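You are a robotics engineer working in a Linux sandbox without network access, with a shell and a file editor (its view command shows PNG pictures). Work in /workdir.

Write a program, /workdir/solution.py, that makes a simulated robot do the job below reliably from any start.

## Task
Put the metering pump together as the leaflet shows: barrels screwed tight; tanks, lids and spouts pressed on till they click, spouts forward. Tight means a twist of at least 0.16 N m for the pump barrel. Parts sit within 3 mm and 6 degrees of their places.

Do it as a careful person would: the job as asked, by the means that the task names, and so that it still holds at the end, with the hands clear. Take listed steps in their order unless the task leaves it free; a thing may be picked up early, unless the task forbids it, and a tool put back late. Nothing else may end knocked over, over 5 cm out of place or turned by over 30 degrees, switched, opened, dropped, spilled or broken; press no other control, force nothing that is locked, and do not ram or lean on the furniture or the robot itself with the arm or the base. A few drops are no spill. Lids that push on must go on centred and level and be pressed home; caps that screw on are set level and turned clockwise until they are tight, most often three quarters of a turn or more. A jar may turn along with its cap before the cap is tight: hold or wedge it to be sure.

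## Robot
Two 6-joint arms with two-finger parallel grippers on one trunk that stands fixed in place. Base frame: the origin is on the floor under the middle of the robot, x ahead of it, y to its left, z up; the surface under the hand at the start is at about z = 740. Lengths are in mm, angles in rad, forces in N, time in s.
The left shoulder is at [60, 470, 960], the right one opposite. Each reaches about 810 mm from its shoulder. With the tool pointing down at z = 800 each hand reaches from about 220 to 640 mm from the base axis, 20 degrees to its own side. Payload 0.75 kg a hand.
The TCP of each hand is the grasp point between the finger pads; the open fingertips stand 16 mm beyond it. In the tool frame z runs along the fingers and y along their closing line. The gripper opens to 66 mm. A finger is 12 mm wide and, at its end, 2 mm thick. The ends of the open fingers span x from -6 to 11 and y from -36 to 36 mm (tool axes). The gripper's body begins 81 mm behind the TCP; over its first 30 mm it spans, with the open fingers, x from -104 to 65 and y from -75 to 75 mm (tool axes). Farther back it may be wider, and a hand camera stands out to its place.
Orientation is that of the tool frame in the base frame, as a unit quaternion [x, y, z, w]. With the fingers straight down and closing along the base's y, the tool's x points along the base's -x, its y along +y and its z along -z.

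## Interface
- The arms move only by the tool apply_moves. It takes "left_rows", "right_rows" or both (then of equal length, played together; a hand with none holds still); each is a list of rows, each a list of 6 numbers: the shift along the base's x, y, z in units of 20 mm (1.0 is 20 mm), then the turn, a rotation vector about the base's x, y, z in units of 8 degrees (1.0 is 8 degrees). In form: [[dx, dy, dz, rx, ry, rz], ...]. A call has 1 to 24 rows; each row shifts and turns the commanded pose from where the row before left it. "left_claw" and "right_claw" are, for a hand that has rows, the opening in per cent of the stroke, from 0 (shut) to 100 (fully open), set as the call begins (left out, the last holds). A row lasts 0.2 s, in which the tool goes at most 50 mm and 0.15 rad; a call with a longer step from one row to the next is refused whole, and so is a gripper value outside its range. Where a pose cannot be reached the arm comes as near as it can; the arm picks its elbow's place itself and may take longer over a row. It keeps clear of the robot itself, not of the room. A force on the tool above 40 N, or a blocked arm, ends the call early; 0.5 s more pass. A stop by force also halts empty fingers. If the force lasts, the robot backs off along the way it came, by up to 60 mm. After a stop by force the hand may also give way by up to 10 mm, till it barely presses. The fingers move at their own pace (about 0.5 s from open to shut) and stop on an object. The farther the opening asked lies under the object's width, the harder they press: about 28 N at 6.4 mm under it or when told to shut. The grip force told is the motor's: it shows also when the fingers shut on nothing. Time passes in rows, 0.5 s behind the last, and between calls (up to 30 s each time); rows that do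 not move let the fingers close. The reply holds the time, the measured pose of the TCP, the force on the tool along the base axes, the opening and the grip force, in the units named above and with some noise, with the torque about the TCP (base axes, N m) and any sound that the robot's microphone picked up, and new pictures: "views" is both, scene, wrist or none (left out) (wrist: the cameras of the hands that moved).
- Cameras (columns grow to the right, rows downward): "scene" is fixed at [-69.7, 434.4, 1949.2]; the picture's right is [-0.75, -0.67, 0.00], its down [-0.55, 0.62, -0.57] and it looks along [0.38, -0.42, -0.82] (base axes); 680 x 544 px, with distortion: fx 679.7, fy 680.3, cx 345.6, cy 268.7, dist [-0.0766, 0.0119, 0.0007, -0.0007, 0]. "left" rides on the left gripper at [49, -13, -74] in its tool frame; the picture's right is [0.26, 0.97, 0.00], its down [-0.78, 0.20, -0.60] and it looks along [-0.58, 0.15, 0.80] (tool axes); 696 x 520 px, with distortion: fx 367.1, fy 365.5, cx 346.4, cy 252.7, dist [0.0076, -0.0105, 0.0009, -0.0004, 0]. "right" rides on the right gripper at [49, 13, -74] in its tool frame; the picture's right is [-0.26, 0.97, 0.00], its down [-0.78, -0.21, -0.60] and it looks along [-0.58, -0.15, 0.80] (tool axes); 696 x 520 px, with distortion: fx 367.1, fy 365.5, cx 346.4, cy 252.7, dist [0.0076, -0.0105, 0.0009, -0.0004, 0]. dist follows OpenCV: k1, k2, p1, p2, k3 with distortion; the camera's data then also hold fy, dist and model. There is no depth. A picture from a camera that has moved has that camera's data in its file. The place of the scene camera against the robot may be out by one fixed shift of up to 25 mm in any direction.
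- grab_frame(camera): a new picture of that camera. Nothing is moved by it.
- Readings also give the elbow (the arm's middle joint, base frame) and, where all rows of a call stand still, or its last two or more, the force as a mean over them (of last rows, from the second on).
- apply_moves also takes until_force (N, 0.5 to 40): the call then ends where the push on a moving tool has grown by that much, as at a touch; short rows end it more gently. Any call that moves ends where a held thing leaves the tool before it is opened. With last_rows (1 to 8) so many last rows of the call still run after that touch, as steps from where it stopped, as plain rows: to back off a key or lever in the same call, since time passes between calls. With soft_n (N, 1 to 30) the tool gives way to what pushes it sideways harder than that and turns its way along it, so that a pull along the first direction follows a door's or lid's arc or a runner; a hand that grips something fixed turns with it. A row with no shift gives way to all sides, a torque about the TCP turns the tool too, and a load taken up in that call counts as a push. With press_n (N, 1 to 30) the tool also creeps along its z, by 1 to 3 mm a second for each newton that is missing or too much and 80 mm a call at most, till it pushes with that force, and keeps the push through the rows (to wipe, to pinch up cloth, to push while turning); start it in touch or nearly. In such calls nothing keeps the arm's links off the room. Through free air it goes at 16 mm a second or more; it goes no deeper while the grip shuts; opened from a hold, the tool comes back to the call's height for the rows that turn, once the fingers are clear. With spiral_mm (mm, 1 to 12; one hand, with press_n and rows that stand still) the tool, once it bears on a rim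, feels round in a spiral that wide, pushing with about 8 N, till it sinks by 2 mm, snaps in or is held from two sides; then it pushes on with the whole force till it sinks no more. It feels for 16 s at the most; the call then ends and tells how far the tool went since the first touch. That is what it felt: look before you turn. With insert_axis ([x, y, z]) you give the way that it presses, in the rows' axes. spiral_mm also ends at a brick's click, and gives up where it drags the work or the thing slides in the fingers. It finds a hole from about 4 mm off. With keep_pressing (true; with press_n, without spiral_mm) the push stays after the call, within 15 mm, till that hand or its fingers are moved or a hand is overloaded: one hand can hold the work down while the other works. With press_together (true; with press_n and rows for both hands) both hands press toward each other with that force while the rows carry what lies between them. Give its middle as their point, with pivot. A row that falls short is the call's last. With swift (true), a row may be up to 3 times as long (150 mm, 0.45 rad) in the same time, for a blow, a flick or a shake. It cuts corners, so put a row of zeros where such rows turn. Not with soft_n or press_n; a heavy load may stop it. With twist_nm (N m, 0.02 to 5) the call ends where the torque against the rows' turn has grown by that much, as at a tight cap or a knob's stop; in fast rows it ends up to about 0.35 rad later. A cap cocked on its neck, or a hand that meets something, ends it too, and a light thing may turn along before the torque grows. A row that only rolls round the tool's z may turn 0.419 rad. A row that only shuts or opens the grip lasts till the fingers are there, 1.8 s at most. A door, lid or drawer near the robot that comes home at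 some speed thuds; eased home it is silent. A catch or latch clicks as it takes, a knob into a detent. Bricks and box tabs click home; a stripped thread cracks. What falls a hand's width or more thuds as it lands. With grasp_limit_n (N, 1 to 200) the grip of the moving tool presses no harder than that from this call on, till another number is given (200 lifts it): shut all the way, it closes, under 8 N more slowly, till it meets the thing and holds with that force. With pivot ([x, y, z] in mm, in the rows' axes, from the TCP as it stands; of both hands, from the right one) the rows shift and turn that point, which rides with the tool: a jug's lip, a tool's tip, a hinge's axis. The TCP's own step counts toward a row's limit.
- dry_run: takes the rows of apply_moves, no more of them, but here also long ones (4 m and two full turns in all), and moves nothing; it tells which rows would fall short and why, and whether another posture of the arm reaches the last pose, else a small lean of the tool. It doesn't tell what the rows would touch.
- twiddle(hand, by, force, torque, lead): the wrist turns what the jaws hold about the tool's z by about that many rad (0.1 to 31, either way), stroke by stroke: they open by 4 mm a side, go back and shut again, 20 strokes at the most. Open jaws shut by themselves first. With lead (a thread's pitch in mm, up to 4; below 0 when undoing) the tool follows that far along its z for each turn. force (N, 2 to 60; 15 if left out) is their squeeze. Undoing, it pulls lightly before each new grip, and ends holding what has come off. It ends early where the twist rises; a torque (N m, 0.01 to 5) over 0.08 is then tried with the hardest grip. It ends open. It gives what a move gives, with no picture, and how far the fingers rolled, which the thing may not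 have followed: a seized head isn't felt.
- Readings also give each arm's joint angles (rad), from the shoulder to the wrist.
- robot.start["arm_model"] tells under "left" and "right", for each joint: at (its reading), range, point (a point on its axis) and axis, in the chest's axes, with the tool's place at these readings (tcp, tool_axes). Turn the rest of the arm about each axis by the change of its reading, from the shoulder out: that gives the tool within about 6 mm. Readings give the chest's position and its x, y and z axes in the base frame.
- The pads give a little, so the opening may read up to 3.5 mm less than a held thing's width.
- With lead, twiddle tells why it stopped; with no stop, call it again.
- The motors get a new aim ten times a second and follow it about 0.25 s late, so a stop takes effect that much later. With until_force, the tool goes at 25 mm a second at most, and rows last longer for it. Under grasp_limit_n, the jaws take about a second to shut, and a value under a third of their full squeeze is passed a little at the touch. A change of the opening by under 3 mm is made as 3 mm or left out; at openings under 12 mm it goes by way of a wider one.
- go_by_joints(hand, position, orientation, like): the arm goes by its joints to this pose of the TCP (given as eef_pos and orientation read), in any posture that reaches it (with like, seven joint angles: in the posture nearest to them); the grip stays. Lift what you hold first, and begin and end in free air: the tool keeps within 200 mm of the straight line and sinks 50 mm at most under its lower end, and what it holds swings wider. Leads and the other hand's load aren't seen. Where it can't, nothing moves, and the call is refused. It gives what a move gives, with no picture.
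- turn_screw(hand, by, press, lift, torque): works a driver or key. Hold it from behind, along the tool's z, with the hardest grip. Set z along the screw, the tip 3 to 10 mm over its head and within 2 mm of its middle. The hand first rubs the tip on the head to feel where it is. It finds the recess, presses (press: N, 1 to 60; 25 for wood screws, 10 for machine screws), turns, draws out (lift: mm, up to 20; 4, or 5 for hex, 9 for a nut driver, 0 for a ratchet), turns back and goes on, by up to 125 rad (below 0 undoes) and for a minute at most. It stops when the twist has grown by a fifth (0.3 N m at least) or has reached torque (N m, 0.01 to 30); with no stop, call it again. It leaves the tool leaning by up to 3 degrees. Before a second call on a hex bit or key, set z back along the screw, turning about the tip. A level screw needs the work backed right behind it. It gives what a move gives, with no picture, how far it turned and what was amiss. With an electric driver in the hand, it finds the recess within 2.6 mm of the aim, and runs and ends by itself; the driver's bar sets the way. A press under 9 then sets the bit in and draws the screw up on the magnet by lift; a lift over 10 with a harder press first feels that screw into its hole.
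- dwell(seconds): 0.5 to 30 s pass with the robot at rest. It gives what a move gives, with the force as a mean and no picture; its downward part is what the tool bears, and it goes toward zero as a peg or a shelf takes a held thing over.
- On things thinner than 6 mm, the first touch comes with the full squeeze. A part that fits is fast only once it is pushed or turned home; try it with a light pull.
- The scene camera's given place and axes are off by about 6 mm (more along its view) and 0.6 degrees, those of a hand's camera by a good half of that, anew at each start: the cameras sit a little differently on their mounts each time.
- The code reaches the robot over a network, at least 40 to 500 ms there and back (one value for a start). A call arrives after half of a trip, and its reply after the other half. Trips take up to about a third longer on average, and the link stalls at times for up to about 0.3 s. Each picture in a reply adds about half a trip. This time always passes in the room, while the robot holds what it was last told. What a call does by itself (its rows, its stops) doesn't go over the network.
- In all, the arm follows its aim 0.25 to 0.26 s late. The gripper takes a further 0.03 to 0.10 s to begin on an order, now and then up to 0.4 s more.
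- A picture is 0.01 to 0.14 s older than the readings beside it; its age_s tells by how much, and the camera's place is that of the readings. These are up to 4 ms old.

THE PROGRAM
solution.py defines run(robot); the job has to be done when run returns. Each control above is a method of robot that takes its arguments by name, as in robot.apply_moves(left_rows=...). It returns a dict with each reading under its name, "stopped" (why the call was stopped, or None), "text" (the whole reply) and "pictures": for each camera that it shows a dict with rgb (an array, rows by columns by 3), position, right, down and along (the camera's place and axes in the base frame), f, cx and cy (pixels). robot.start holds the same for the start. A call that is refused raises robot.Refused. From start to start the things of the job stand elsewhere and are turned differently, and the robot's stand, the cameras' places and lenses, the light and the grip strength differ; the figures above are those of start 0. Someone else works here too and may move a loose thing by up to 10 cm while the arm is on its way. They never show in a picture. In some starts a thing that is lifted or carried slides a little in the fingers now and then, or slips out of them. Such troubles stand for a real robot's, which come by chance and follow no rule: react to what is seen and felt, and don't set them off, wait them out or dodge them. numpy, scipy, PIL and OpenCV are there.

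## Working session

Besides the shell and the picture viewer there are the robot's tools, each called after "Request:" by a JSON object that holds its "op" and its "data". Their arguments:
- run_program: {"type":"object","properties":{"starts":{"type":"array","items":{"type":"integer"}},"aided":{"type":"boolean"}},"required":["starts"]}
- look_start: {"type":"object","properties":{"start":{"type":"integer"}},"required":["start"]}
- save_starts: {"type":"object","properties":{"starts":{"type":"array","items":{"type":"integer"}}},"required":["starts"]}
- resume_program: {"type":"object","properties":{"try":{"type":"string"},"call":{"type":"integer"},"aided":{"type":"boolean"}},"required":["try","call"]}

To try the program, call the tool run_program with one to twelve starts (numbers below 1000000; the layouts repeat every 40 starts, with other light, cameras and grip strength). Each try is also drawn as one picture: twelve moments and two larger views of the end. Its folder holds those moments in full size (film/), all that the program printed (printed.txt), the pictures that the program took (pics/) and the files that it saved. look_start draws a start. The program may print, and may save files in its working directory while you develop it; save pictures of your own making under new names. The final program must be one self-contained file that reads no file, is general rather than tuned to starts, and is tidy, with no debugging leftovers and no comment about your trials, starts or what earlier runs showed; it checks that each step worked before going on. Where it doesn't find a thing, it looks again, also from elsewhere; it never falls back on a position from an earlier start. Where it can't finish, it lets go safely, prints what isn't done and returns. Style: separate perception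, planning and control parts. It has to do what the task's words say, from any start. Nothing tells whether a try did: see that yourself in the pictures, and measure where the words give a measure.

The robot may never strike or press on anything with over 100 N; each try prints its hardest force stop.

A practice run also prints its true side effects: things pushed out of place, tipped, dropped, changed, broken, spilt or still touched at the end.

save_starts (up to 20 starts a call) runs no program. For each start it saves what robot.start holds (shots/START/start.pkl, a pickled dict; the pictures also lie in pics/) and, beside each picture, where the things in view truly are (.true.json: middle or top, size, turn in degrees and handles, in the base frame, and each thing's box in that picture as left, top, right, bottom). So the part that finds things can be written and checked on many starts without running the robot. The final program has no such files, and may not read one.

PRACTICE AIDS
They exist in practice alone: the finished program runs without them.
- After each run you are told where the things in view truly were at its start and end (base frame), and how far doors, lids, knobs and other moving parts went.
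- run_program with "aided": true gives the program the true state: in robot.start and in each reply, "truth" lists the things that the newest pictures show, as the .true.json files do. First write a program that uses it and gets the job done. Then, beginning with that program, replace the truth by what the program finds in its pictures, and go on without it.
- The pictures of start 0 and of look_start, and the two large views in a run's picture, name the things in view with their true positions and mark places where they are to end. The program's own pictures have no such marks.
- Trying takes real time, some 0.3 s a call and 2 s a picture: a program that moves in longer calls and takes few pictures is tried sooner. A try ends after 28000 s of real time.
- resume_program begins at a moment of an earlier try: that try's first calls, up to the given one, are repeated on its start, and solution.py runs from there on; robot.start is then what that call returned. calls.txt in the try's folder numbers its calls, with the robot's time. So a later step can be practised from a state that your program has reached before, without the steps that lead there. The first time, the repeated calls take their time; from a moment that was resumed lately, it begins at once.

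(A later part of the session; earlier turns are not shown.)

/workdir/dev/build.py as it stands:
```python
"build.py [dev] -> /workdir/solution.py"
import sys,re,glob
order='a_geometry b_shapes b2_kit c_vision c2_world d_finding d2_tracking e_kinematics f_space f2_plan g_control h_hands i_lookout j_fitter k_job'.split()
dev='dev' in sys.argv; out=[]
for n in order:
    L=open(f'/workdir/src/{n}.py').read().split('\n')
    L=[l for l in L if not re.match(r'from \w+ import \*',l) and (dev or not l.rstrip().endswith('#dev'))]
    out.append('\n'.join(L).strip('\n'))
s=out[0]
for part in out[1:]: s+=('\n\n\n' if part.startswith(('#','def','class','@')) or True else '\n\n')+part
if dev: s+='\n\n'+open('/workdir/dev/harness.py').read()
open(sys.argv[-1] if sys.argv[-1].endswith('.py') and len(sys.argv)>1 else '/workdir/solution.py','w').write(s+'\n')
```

```bash
cd /workdir && ls runs | tail -15 && cat dev/t_tight.py && timeout 500 python dev/t_tight.py 033
```

```text
032_start62
032_start66
032_start78
033_start110
033_start111
033_start112
033_start113
033_start114
033_start115
033_start116
033_start117
033_start118
033_start119
033_start120
033_start121
import sys,glob,re,pickle; sys.path.insert(0,'/workdir/dev')
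from rec import *
for d in sorted(glob.glob('/workdir/runs/'+sys.argv[1]+'*')):
    B=np.array(pickle.load(open(d+'/B.pkl','rb'))); C=load(d+'/calls.pkl'); L=open(d+'/log.txt').read().split('\n')
    segs=[]; 
    for l in L:
        m=re.match(r'\[(\d+)\] ===== (\w+) barrel.*',l)
        if m: segs.append([m[2],re.findall(r"\('(\w+)', (-?\d+)",l)[-1],[]])
        elif '=====' in l: segs.append([None,None,[]])
        m=re.match(r'\[(\d+)\]\s+turn (-?\d+) torque (\S+)',l)
        if m: segs[-1][2].append((int(m[1]),int(m[2]),m[3]))
        m=re.match(r'\[(\d+)\]\s+(stroke stopped|regrip stopped)',l)
        if m: segs[-1][2].append((int(m[1]),2000,m[2].upper()))
    for col,gr,ev in segs:
        if not ev: continue
        side=1 if col=='blue' else -1; o=[]
        for k,(n,a,t) in enumerate(ev):
            if a<980: continue
            o.append(f'{t}' if a==2000 else f'{a}:{t}')
            for c in C[n+1:(ev[k+1][0] if k+1<len(ev) else n+4)]:
                tr=[x for x in c[2].get('truth') or [] if x['name']=='pump barrel' and abs(x['centre'][1]-B[1]-45*side)<12 and abs(x['centre'][0]-B[0]+18)<12]
                if c[2]['pictures'] and tr: o.append(f"<{tr[0]['yaw']:.0f}>"); break
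        print(d[-8:].split('t')[-1],col,gr[0][0]+gr[1],' '.join(o).replace(':0.',':.'),flush=True)
110 red r20 995:.11 1025:.02 1055:-0.01 1075:.21 <-77> 1095:.08 1115:.34 <-78> 1135:.04 1155:.23 <-78>
110 blue l0 985:.06 1015:.05 1035:.05 <102> 1065:.11 1085:.27 <53> 1105:.13 1125:.42 <52> 1145:.14 <52>
111 red r40 995:-0.00 1025:-0.01 1045:-0.06 <-44> 1075:.08 1095:.27 <-84> 1115:.18 <-84> 1135:.15 <-84>
111 blue l0 985:.06 1015:.05 1035:.10 <165> 1065:.10 1085:.26 <125> 1105:.39 <113> 1125:.49 <113> 1145:.45 <113>
112 red r20 990:-0.05 1020:-0.01 1050:.05 <-156> 1080:.32 <-175> 1100:.39 <-175> 1120:.31 <-175> 1140:.36 <-175>
112 blue l0 985:.06 1015:.01 1035:.03 <-174> 1065:.12 1085:.41 <138> 1105:.54 <135> 1125:.50 <135> 1145:.49 <135>
113 blue l35 995:-0.08 1025:-0.05 1035:.10 <65> 1065:-0.12 1085:.09 1105:.20 <5> 1125:.09 1145:.33 <3> 1165:.03 1185:.09 1202:.20 <3>
113 red r10 990:.00 1020:-0.01 1050:-0.03 1080:.24 <-53> 1100:.14 <-54> 1120:.11 1140:.34 <-54>
114 blue l10 990:-0.04 1020:.01 1050:.05 1080:.08 1095:.47 <33> 1115:.16 <33> 1135:.13 <33>
114 red r10 985:.06 1015:.01 1035:.02 <97> 1065:.19 <68> 1085:.34 <49> 1105:.49 <47> 1125:.38 <47> 1145:.42 <47>
115 red l20 985:.08 995:.01 1025:.01 1055:.02 1085:.16 <150> 1105:.04 1125:.39 <138> 1145:.07 1165:.41 <138>
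115 blue l0 985:.07 1015:.04 1035:.04 <56> 1065:.12 1085:.31 <7> 1105:.16 <7> 1125:.18 <7> 1145:.15 <7>
116 blue l20 980:.02 1010:.02 1015:.05 <-90> 1045:-0.03 1075:.24 <-149> 1095:.48 <-152> 1115:.43 <-152> 1135:.41 <-152>
116 red r0 985:.06 1015:.03 1035:.01 <-52> 1065:.15 <-81> 1085:.32 <-99> 1105:.46 <-103> 1125:.46 <-103> 1145:.47 <-103>
117 red r20 995:.11 1025:-0.03 1055:.00 1080:.28 <-77> 1100:.40 <-77> 1120:.43 <-77> 1140:.42 <-77>
117 blue l10 985:-0.08 1015:-0.06 1035:.04 <-151> 1065:.18 <179> 1085:.22 <163> 1105:.07 1125:.29 <161> 1145:.06 1165:.32 <161>
118 blue l20 1005:-0.07 1025:.06 <159> 1055:.04 1085:.28 <105> 1105:-0.05 1125:.22 <105> 1145:-0.06 1165:.18 <105>
118 red r55 995:.15 1020:.11 <41> 1050:.12 1080:.11 1100:.26 <20> 1120:.25 <20> 1140:.29 <20>
119 blue l20 995:.03 1025:.05 1030:-0.04 <37> 1060:.03 1080:.18 <-12> 1100:.48 <-17> 1120:.42 <-17> 1140:.47 <-17>
119 red r0 985:.07 1015:.07 1035:.10 <-19> 1065:.15 <-48> 1085:.30 <-61> 1105:.31 <-61> 1125:.23 <-62> 1145:.26 <-62>
120 blue l20 1000:-0.00 1020:-0.04 <158> 1050:-0.00 1080:.28 <98> 1100:.14 <98> 1120:.14 <98> STROKE STOPPED <98>
120 red r0 985:.03 1015:.07 1035:.11 <-39> 1065:.13 <-68> 1085:.33 <-87> 1105:.42 <-89> 1125:.40 <-89> 1145:.39 <-89>
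121 blue l20 1000:.06 1030:.13 <126> 1060:.10 1080:.24 <76> 1100:.41 <75> 1120:.38 <75> 1140:.42 <75>
121 red r70 990:-0.05 1020:-0.03 1035:.07 <-149> 1065:-0.01 1080:-0.02 <167> 1100:.03 1120:.12 1125:.05 <153> 1145:-0.07 1165:.13 <153> 1185:-0.05 1205:.11 1210:.05 <153> 1230:-0.05 1250:.17 <153> 1270:-0.06 1290:.16 <153> 1310:-0.00 1330:.14 <153>
```

```bash
cd /workdir && grep -n -i -B6 -A12 "stopped" runs/033_start120/log.txt | head -80; echo ------; grep -n "=====" runs/033_start121/log.txt
```

```text
133-[237]     turn 1080 torque 0.28 [ 0.04  0.14 -0.02] [-3.1  2.9  0.1] 31.7 
134-[240]     regrip [ 0.14  1.22 -0.2   0.2   0.18  0.01]
135-[243]     turn 1100 torque 0.14 [-0.06  0.08 -0.53] [ 11.1 -17.   -2.2] 32.1 
136-[246]     regrip [ 0.26  0.01  0.51 -0.01  0.19 -0.12]
137-[249]     turn 1120 torque 0.14 [-0.38  0.44  0.44] [  8.3 -11.6  -3.6] 32.1 
138-[252]     regrip [ 0.46 -1.25 -0.87 -0.02 -0.25  0.16]
139:[255]     stroke stopped [  7.8 -11.5  -2.5]
140-[258]    refit blue barrel 0.67 0.71 116 True [-0.37  0.47  0.56 -0.36 -0.28  0.  ]
141-[260] ===== red barrel -1 0.0 [('right', 0, 28.5, [37, -248, 0]), ('right', 0, 28.5, [-17, -44, 29])]
142-      t=559 real=915 cpu=59
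143-[264]    refit red barrel 0.89 0.92 82 True [-0.02 -0.07 -0.4  -0.07  0.03 -0.  ]
144-[264]    refit strainer 0.45 0.69 33 True [-0.58  0.4  -0.07 -0.05 -0.09 -0.  ]
145-[264]    refit strainer 0.69 1.0 6 False [-0.59  0.03 -0.01  0.   -0.02  0.  ]
146-[264]    refit hardener tank 0.71 0.86 123 True [ 0.1   0.45 -0.6   0.03  0.49 -0.  ]
147-[264]    refit red lid 0.94 0.94 55 True [-0.19  0.36  0.13  0.01 -0.04  0.  ]
148-[264]    refit blue piston 0.0 0.0 0 False [0. 0. 0. 0. 0. 0.]
149-[264]    refit red piston 0.0 0.0 0 False [0. 0. 0. 0. 0. 0.]
150-[267]    refit red barrel 0.74 0.76 125 True [ 0.22 -0.25 -0.43 -0.06 -0.12 -0.02]
151-[269]    reached [0.65 1.59 0.93 0.04 0.13 0.06]
------
36:[98] ===== blue barrel 1 0.5 [('left', 20, 32.5, [-42, 197, 0]), ('left', 20, 32.5, [-18, 45, 30])]
154:[266] ===== red barrel -1 0.1 [('right', 10, 28.5, [196, -168, 0]), ('right', 10, 28.5, [-17, -45, 29])]
177:[294] ===== red barrel -1 7.3 [('right', 70, 28.5, [170, -157, 14]), ('right', 70, 28.5, [-17, -45, 29])]
303:[517] ===== strainer 1 0.3 [('right', 10, 12, [39, -245, 0]), ('right', 10, 12, [53, 44, 29])]
343:[558] ===== strainer -1 0.0 [('right', 0, 12, [-15, -288, 0]), ('right', 0, 12, [52, -45, 29])]
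432:[643] ===== resin tank 1 0.5 [('left', 35, 56, [174, 208, 0]), ('left', 35, 56, [52, 44, 29])]
478:[693] ===== hardener tank -1 0.0 [('right', 0, 44, [171, -316, 0]), ('right', 0, 44, [52, -44, 29])]
516:[737] ===== blue lid 1 1.9 [('left', 35, 57.6, [135, 297, 0]), ('left', 35, 57.6, [52, 44, 118])]
572:[790] ===== red lid -1 0.3 [('right', 0, 45.6, [93, -274, 0]), ('right', 0, 45.6, [52, -43, 118])]
609:[829] ===== blue piston 1 0.0 [('right', 0, 12, [-65, -199, 0]), ('right', 0, 12, [-18, 44, 40])]
656:[878] ===== red piston -1 0.0 [('right', 0, 12, [-65, -259, 0]), ('right', 0, 12, [-17, -45, 40])]
695:[921] ===== yoke 0 1.6 [('left', 35, 34, [34, 329, -1]), ('left', 35, 34, [-17, 0, 114])]
739:[964] ===== spout -1 4.4 [('left', 0, 20, [86, 387, 0]), ('left', 0, 20, [-21, 192, 0]), ('right', 35, 20, [-21, 192, 0]), ('right', 35, 20, [-67, -20, 29])]
757:[990] ===== spout -1 2.0 [('right', 35, 20, [-17, 189, 0]), ('right', 35, 20, [-67, -20, 29])]
798:[1041] ===== spout 1 4.7 [('left', 35, 20, [-32, 245, 0]), ('left', 35, 20, [-67, 21, 29])]
```

```bash
cd /workdir && grep -n "def _screw" -A110 src/j_fitter.py
```

```text
232:    def _screw(self, goal):
233-        """Turns a barrel clockwise, stroke by stroke, till the fingers slip on it; gives whether it is tight.
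234-
235-        For that it has to be past the end of its thread, to stall three times running and to stand on the plate.
236-        If no stall is felt, one more full turn makes sure.
237-        """
238-        hands, arm, kind = self.hands, self.arm, self.hands.part.kind
239-        height, turn, stalls, holding = min(self._height(goal) + 1.5, kind.catch), 0.0, 0, True
240-        low, high = self._swing(goal, hands.grasp)
241-        for _ in range(MOST_STROKES):
242-            if holding:
243-                height, stalled = self._stroke(goal, height, turn, low)
244-                stalls = stalls + 1 if stalled else 0
245-            arm.set_opening(hands.grasp.opening)
246-            if height < 0.5: arm.look() #dev
247-            tight = holding and height < (0 if stalls >= 3 else -THREAD_PITCH)
248-            if tight or not holding:
249-                seen = Part(kind, shifted(goal, Z * max(height, 0)))
250-                fit, merit = refit(arm.look(), seen, self.world.bodies(), [1, 1, 3], 0.7)
251-                if merit is not None and merit < 0.15 and not holding:
252-                    return False
253-                if fit.pose[2, 3] > seen.pose[2, 3] + 1.6:
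254-                    height = fit.pose[2, 3] - goal[2, 3]
255-                elif tight:
256-                    return True
257-            if hands.grasp is not hands.planned:
258-                hands.grasp = hands.planned
259-                low, high = self._swing(goal, hands.grasp)
260-            high = high if holding else max(high - STROKE_STEP, 0)
261-            turn = min(high, low + 1.0) if stalls else high
262-            holding = self._grip_anew(goal, height, turn)
263-        return False
264-
265-    def _check_seated(self, part):
266-        fit, merit = refit(self.arm.look(), part, self.world.bodies(part), 2, 2)
267-        if (merit is None or merit < 0.25) and (view := self.hands.look_at(self.arm, part.centre, 220, 0, 25)):
268-            fit, merit = refit(view, part, self.world.bodies(part), 2, 2)
269-        if merit is not None and (merit < 0.12 or merit > 0.3 and np.linalg.norm((fit.pose - part.pose)[:3, 3]) > 3.5):
270-            part.lose()
271-            raise Trouble(f"the {part.kind.name} did not stay in its place")
272-
273-    def _check_spout(self, part):
274-        views = [self.arm.look()] + [view for turn, pitch in ((0, -25), (-40, 0), (40, 0))
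275-                                     if (view := self.hands.look_at(self.arm, part.centre, 230, turn, pitch))]
276-        fit = fit_turn(views, part, self.world.bodies(part))
277-        turn = difference(fit.pose, part.pose)[5]
278-        trace('   spout turn', round(math.degrees(turn), 1), round(fit.share, 2), round(fit.found), len(views)) #dev
279-        if fit.share > 0.35 and abs(turn) > SPOUT_PLAY:
280-            part.pose, part.side = part.pose @ pose(R=rot_z(turn)), None
281-            raise Trouble("the spout does not point forward")
```

```bash
cd /workdir && sed -n 165,232p src/j_fitter.py; sed -n 150,303p runs/033_start121/log.txt | cut -c1-170 | tail -100
```

```text
        def home():
            return self._height(goal) < 2 if rests else "snap" in self.arm.heard

        with contextlib.suppress(Trouble):
            self._press(goal, 18 if rests else 29, home)
        return home()

    def _swing(self, goal, grasp):
        """The least and the greatest turn of the hand about the barrel at which it can hold it."""
        kinematics, space, ends = self.arm.kinematics, Space(self.world.bodies()), []
        for way in (-1, 1):
            turn, last = 0.0, kinematics.solve(goal @ grasp.tool)
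            while abs(turn) < 2.0:
                tool = goal @ pose(R=rot_z(turn + way * STROKE_STEP / 2)) @ grasp.tool
                q = kinematics.solve(np.array([tool, shifted(tool, 6 * Z)]))
                planned = way < 0 and -turn < LEAST_SWING
                if not (in_range(q, RESERVE / 2).all() and np.abs(q - last).max() < 0.4):
                    break
                if not planned and (straightness(q).max() > 0.35
                                    or np.isinf(crowding_cost(kinematics, space, [(tool, grasp.opening)]))):
                    break
                turn, last = turn + way * STROKE_STEP / 2, q[0]
            ends.append(turn)
        return ends

    def _turning(self, goal, height, end):
        """Postures for the hand to turn about a barrel that stands at a height, from where it is."""
        now = self.arm.kinematics.tool(self.arm.wanted) @ self.hands.hold
        start = wrap(yaw_of(now) - yaw_of(goal))
        turns = np.linspace(start, end, int(abs(end - start) / STROKE_STEP + 1.5) + 1)[1:]
        poses = shifted(goal, Z * max(height, 0)) @ np.array([pose(R=rot_z(turn)) for turn in turns])
        return self.arm.kinematics.solve(poses @ self.hands.grasp.tool)

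    def _stroke(self, goal, height, start, end):
        """Turns the held barrel clockwise. Gives its new height by the thread, and whether it would not turn on."""
        arm = self.arm
        while start > end + 0.01:
            turn = min(start - end, (3 if height > 0.3 else 2) * STROKE_STEP)
            start, height = start - turn, height - THREAD_PITCH * turn / (2 * math.pi)
            try:
                arm.follow(self._turning(goal, height, start), push=-Z * 3 * (height > 4), touching=True, rest=0)
            except Trouble:
                trace('    stroke stopped', arm.force) #dev
                return height, True
            torque = -arm.tool[:3, 2] @ arm.kinematics.shoulder[:3, :3] @ arm.torque
            trace(f'    turn {(4.7 - height) * 240:.0f} torque {torque:.2f}', (self.hands.held_pose - goal)[:3, 3], arm.force, arm.opening, arm.heard) #dev
            if torque > STALL_TORQUE and height < 0.5:
                return height, True
        return height, False

    def _grip_anew(self, goal, height, turn):
        """Takes the open hand round a barrel and shuts it; gives whether it holds the barrel again."""
        arm, grasp = self.arm, self.hands.grasp
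        try:
            way = self._turning(goal, height, turn)
            arm.follow(way)
            tool = arm.kinematics.tool(way[-1])
            if np.linalg.norm((tool - arm.tool)[:3, 3]) > 2.2:
                arm.settle(tool, grasp.pads, 1.5)
            trace('    regrip', difference(arm.tool, tool) * [1, 1, 1, 57, 57, 57]) #dev
            arm.set_opening(0)
        except Trouble:
            trace('    regrip stopped', arm.force) #dev
            return False
        return abs(arm.opening - grasp.width) < 4

    def _screw(self, goal):
[322]     settle [ 0.28  0.46 -0.09] [0.14 0.06 0.  ]
[323]     lower 9.9 [ 0.33 -0.38  9.48] [-11.5  -3.6   3.7] 
[324]     lower 7.9 [-0.06 -0.53  8.34] [-8.9 -3.6  3.5] 
[325]     lower 5.9 [ 0.25 -0.51  4.9 ] [-11.8  -2.4   3.6] 
[326]     lower 3.9 [ 0.36 -0.42  4.82] [-9.7 -3.5  5.6] 
[327]     lower 1.9 [ 0.35 -0.41  4.83] [-12.1  -5.4   7.4] 
[328]     turn 30 torque 0.05 [-0.18 -0.96  4.8 ] [ 9.6  5.6 -7.9] 27.6 
[329]     turn 45 torque 0.07 [-0.48 -1.32  4.78] [ 8.7  4.7 -6.3] 27.6 
[331]     regrip [-0.23 -1.88  0.27  0.12 -0.07 -0.41]
[334]     turn 75 torque 0.06 [-0.39 -1.89  4.99] [ 7.1  0.2 -3.2] 28.1 
[335]     turn 90 torque -0.01 [-0.91 -1.67  4.99] [ 4.9 -3.8 -1.9] 28.1 
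[337]     regrip [-0.08  0.15 -0.07 -0.06 -0.18  0.26]
[340]     turn 120 torque 0.04 [-0.77 -0.63  4.18] [ 8.8  2.9 -5.2] 27.3 
[341]     turn 135 torque 0.00 [-1.02 -0.44  4.22] [ 7.1  0.8 -5.2] 27.3 
[343]     regrip [-0.38 -0.91  0.09 -0.22  0.16 -0.01]
[346]     turn 165 torque -0.04 [-0.55 -0.85  4.31] [ 6.9 -0.7 -3.3] 28.1 
[347]     turn 180 torque -0.03 [-0.73 -0.73  4.31] [ 4.4 -4.6 -4.2] 28.1 
[349]     regrip [-0.27  1.16  0.4   0.35 -0.09 -0.17]
[352]     turn 210 torque 0.04 [-0.98  0.34  4.11] [ 8.4  2.2 -5.4] 27.3 
[353]     turn 225 torque 0.03 [-0.9   0.68  4.2 ] [ 7.2  1.6 -7.2] 27.3 
[355]     regrip [ 0.45 -0.44  1.25 -0.03  0.07 -0.01]
[358]     turn 255 torque -0.03 [-0.65 -1.01  4.38] [ 6.3  0.7 -4.1] 28.1 
[359]     turn 270 torque -0.04 [-0.76 -1.03  4.45] [ 5.5 -1.7 -3.7] 28.1 
[361]     regrip [-0.29 -0.63 -1.58 -0.11 -0.05 -0.21]
[364]     turn 300 torque 0.13 [-0.46 -0.59  2.27] [ 8.5  0.7 -7.7] 27.6 
[365]     turn 315 torque 0.13 [-0.9  -0.8   2.24] [ 8.1  0.3 -8.8] 27.6 
[367]     regrip [ 0.26  0.53  1.49  0.   -0.06 -0.1 ]
[370]     turn 345 torque -0.05 [-0.83 -0.26  4.56] [ 7.3  2.  -5.7] 28.1 
[371]     turn 360 torque 0.01 [-0.77  0.01  4.62] [ 6.7 -0.2 -3.6] 28.1 
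[373]     regrip [-0.25 -0.09 -0.88 -0.07 -0.16  0.12]
[376]     turn 390 torque 0.05 [-0.9  -0.17  2.15] [ 8.3  1.7 -8.5] 27.6 
[377]     turn 405 torque 0.11 [-0.91 -0.    2.14] [ 7.9  0.7 -7.4] 27.6 
[379]     regrip [ 0.5   0.36  0.57  0.04  0.07 -0.12]
[382]     turn 435 torque -0.06 [-0.56 -0.43  3.34] [ 7.9  2.2 -5.7] 28.1 
[383]     turn 450 torque -0.01 [-1.   -0.34  3.59] [ 5.8 -1.1 -6. ] 28.1 
[385]     regrip [-0.33 -0.42 -0.33  0.12  0.08  0.05]
[388]     turn 480 torque -0.04 [-0.74 -0.61  2.16] [ 7.9  2.  -7.5] 27.8 
[389]     turn 495 torque 0.04 [-0.8  -0.51  2.37] [ 6.4  0.8 -6.7] 27.8 
[391]     regrip [ 0.23 -0.1  -0.04 -0.01 -0.01  0.2 ]
[394]     turn 525 torque 0.00 [-0.58 -0.83  2.44] [ 8.   2.2 -6.4] 27.8 
[395]     turn 540 torque -0.06 [-0.79 -0.52  2.62] [ 7.4  1.2 -7.1] 27.8 
[397]     regrip [-1.62  0.15  0.57 -0.13 -0.01 -0.12]
[400]     turn 570 torque 0.04 [-0.89  0.52  2.89] [ 6.8  3.2 -5.5] 27.8 
[401]     turn 585 torque 0.09 [-0.97  0.86  2.78] [ 4.1 -1.3 -4.6] 27.8 
[403]     regrip [ 0.95 -0.68 -0.95  0.13  0.14 -0.08]
[406]     turn 615 torque 0.05 [-0.2  -1.62  1.19] [ 7.1 -0.2 -6.8] 27.8 
[407]     turn 630 torque 0.03 [-0.71 -1.61  1.23] [ 5.7 -3.2 -6.7] 27.8 
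[409]     regrip [ 0.16  0.65  0.45 -0.11  0.03  0.03]
[412]     turn 660 torque -0.05 [-0.47 -0.2   2.25] [ 7.4  2.5 -7.2] 27.8 
[413]     turn 675 torque 0.09 [-0.74  0.02  2.1 ] [ 6.1 -0.5 -5.3] 27.8 
[415]     regrip [-0.27  0.65 -0.45 -0.15  0.08  0.17]
[418]     turn 705 torque -0.05 [-0.74  0.32  1.56] [ 8.9  5.4 -7.3] 27.3 
[419]     turn 720 torque -0.08 [-1.01  0.51  1.52] [ 8.3  2.6 -8. ] 27.3 
[421]     regrip [-0.37  0.02  1.1   0.08 -0.26 -0.01]
[424]     turn 750 torque -0.01 [-0.55  0.17  2.61] [ 7.6  2.  -6.3] 28.1 
[425]     turn 765 torque -0.02 [-0.59  0.18  2.45] [ 5.2 -1.7 -3.1] 28.1 
[427]     regrip [-0.03 -0.42 -0.12  0.04 -0.01  0.04]
[430]     turn 795 torque -0.01 [-0.29 -0.85  1.17] [ 7.6  1.2 -6.2] 27.3 
[431]     turn 810 torque -0.03 [-0.66 -0.94  0.86] [ 6.6 -1.3 -6.2] 27.3 
[433]     regrip [ 0.4  -0.33 -0.6  -0.07 -0.05  0.26]
[436]     turn 840 torque 0.05 [-0.69 -0.54  0.84] [ 8.3  1.6 -7.1] 28.1 
[437]     turn 855 torque -0.02 [-0.95 -0.58  0.86] [ 6.9  1.3 -7.2] 28.1 
[439]     regrip [ 0.23  0.56 -0.29 -0.    0.16 -0.2 ]
[442]     turn 885 torque 0.03 [-0.8  -0.2   0.65] [  9.9   5.3 -10. ] 27.3 
[443]     turn 900 torque -0.04 [-1.04 -0.21  0.58] [ 9.1  2.8 -9.8] 27.3 
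[445]     regrip [-0.22 -0.21  0.42 -0.08 -0.07 -0.06]
[448]     turn 930 torque -0.02 [-0.52 -0.21  1.17] [ 7.9  2.7 -7.2] 28.1 
[449]     turn 945 torque -0.07 [-0.84 -0.11  1.24] [ 6.5  2.4 -7.3] 28.1 
[451]     regrip [ 0.09  0.15 -0.94  0.07  0.06 -0.1 ]
[454]     turn 975 torque 0.02 [-0.64 -0.43 -0.37] [ 9.8  4.6 -8.1] 27.3 
[455]     turn 990 torque -0.05 [-0.71 -0.12 -0.43] [ 7.7  1.2 -8.1] 27.3 
[457]     regrip [-0.25  0.16  0.55 -0.04  0.05  0.16]
[460]     turn 1020 torque -0.03 [-0.69 -0.16  0.97] [ 8.3  3.8 -7.1] 28.1 
[461]     turn 1035 torque 0.07 [-0.95  0.08  0.96] [ 7.9  2.1 -6.2] 28.1 
[463]       TRUTH pump barrel [-18, -45, 59] foot 30.0 tilt 0 yaw -149
[464]     regrip [-0.37 -0.25  0.1  -0.08 -0.02 -0.  ]
[467]     turn 1065 torque -0.01 [-0.76 -0.2   0.53] [ 8.5  3.5 -7.5] 27.3 
[468]     turn 1080 torque -0.02 [-0.71 -0.03  0.52] [ 6.7 -0.1 -6.6] 27.3 
[471]     regrip [-0.09  0.27 -0.11 -0.16  0.06 -0.16]
[474]     turn 1100 torque 0.03 [-0.77  1.12 -0.02] [ 9.9  3.9 -7.2] 27.3 
[475]     turn 1120 torque 0.12 [-1.24  3.96  0.05] [11.3  6.7 -9.6] 27.6 
[476]     turn 1125 torque 0.05 [-0.95  5.05  0.36] [ 12.2  11.8 -10.5] 26.8 
[479]     regrip [-0.26 -0.52 -0.09  0.05 -0.02 -0.03]
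[482]     turn 1145 torque -0.07 [-1.53  1.87  0.01] [ 9.8  6.2 -7.4] 27.8 
[483]     turn 1165 torque 0.13 [-0.89  2.8  -0.05] [ 8.8  4.9 -7.5] 27.8 
[486]     regrip [ 0.69  0.17  0.92 -0.09 -0.04  0.06]
[489]     turn 1185 torque -0.05 [-2.12  3.84  0.66] [10.9  6.8 -7.3] 27.3 
[490]     turn 1205 torque 0.11 [-1.11  4.06  0.85] [11.3  7.5 -8.7] 27.3 
[491]     turn 1210 torque 0.05 [-0.83  5.36  0.88] [ 12.   10.3 -10.1] 26.8 
[494]     regrip [-0.02  0.13 -0.92  0.16  0.12 -0.02]
[497]     turn 1230 torque -0.05 [-1.38  1.88 -0.88] [11.4  6.4 -8.3] 27.8 
[498]     turn 1250 torque 0.17 [-1.07  2.37 -0.61] [10.6  5.1 -9.7] 27.8 
[501]     regrip [-0.39 -0.44  0.31 -0.19 -0.09  0.21]
[504]     turn 1270 torque -0.06 [-1.93  3.    0.62] [10.6  6.9 -6. ] 27.3 
[505]     turn 1290 torque 0.16 [-1.05  2.78  0.57] [ 9.   5.  -6.9] 27.8 
[508]     regrip [-0.46 -0.44  0.5   0.05 -0.15 -0.04]
[511]     turn 1310 torque -0.00 [-2.2   3.59  0.22] [10.3  5.6 -7.1] 27.3 
[512]     turn 1330 torque 0.14 [-1.12  3.67  0.65] [ 9.8  6.8 -7.7] 27.6 
[515]    refit red barrel 0.72 0.74 84 True [-0.17 -0.28  0.35 -0.13 -0.43 -0.  ]
[517] ===== strainer 1 0.3 [('right', 10, 12, [39, -245, 0]), ('right', 10, 12, [53, 44, 29])]
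```

```bash
cd /workdir && python dev/build.py && wc -l solution.py && awk 'length>120' solution.py | wc -l && grep -n -i -E "#dev|trace\(|truth|open\(|pickle|/workdir" solution.py | head; python -c "import ast;ast.parse(open('solution.py').read())" && cp solution.py dev/sol034.py && sed -n 1,40p solution.py
```

```text
2491 solution.py
0
49:    angle = math.atan2(math.hypot(*sine), (R.trace() - 1) / 2)
"""Assembles the metering pump as its leaflet shows, with two soft-jointed arms and their hand cameras.

Perception fits models of the kit to the outlines in pictures. Planning chooses the arm, the grasp and the way for each
part. Control takes, carries and fits the parts and checks every step; a step that fails is planned anew.
"""
import contextlib
import copy
import functools
import itertools
import math
import re
from dataclasses import dataclass, replace
from operator import attrgetter, itemgetter

import cv2
import numpy as np
from scipy.optimize import least_squares
from scipy.spatial import ConvexHull
from scipy.spatial.transform import Rotation

# =============================================================================================
# Geometry
# =============================================================================================

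X, Y, Z = np.eye(3)
DOWN = np.diag([-1.0, 1.0, -1.0])


def unit(v):
    return v / (np.linalg.norm(v, axis=-1, keepdims=True) + 1e-12)


def rot_y(angle):
    c, s = math.cos(angle), math.sin(angle)
    return np.array([[c, 0, s], [0, 1, 0], [-s, 0, c]])


def rot_z(angle):
    c, s = math.cos(angle), math.sin(angle)
    return np.array([[c, -s, 0], [s, c, 0], [0, 0, 1]])
```

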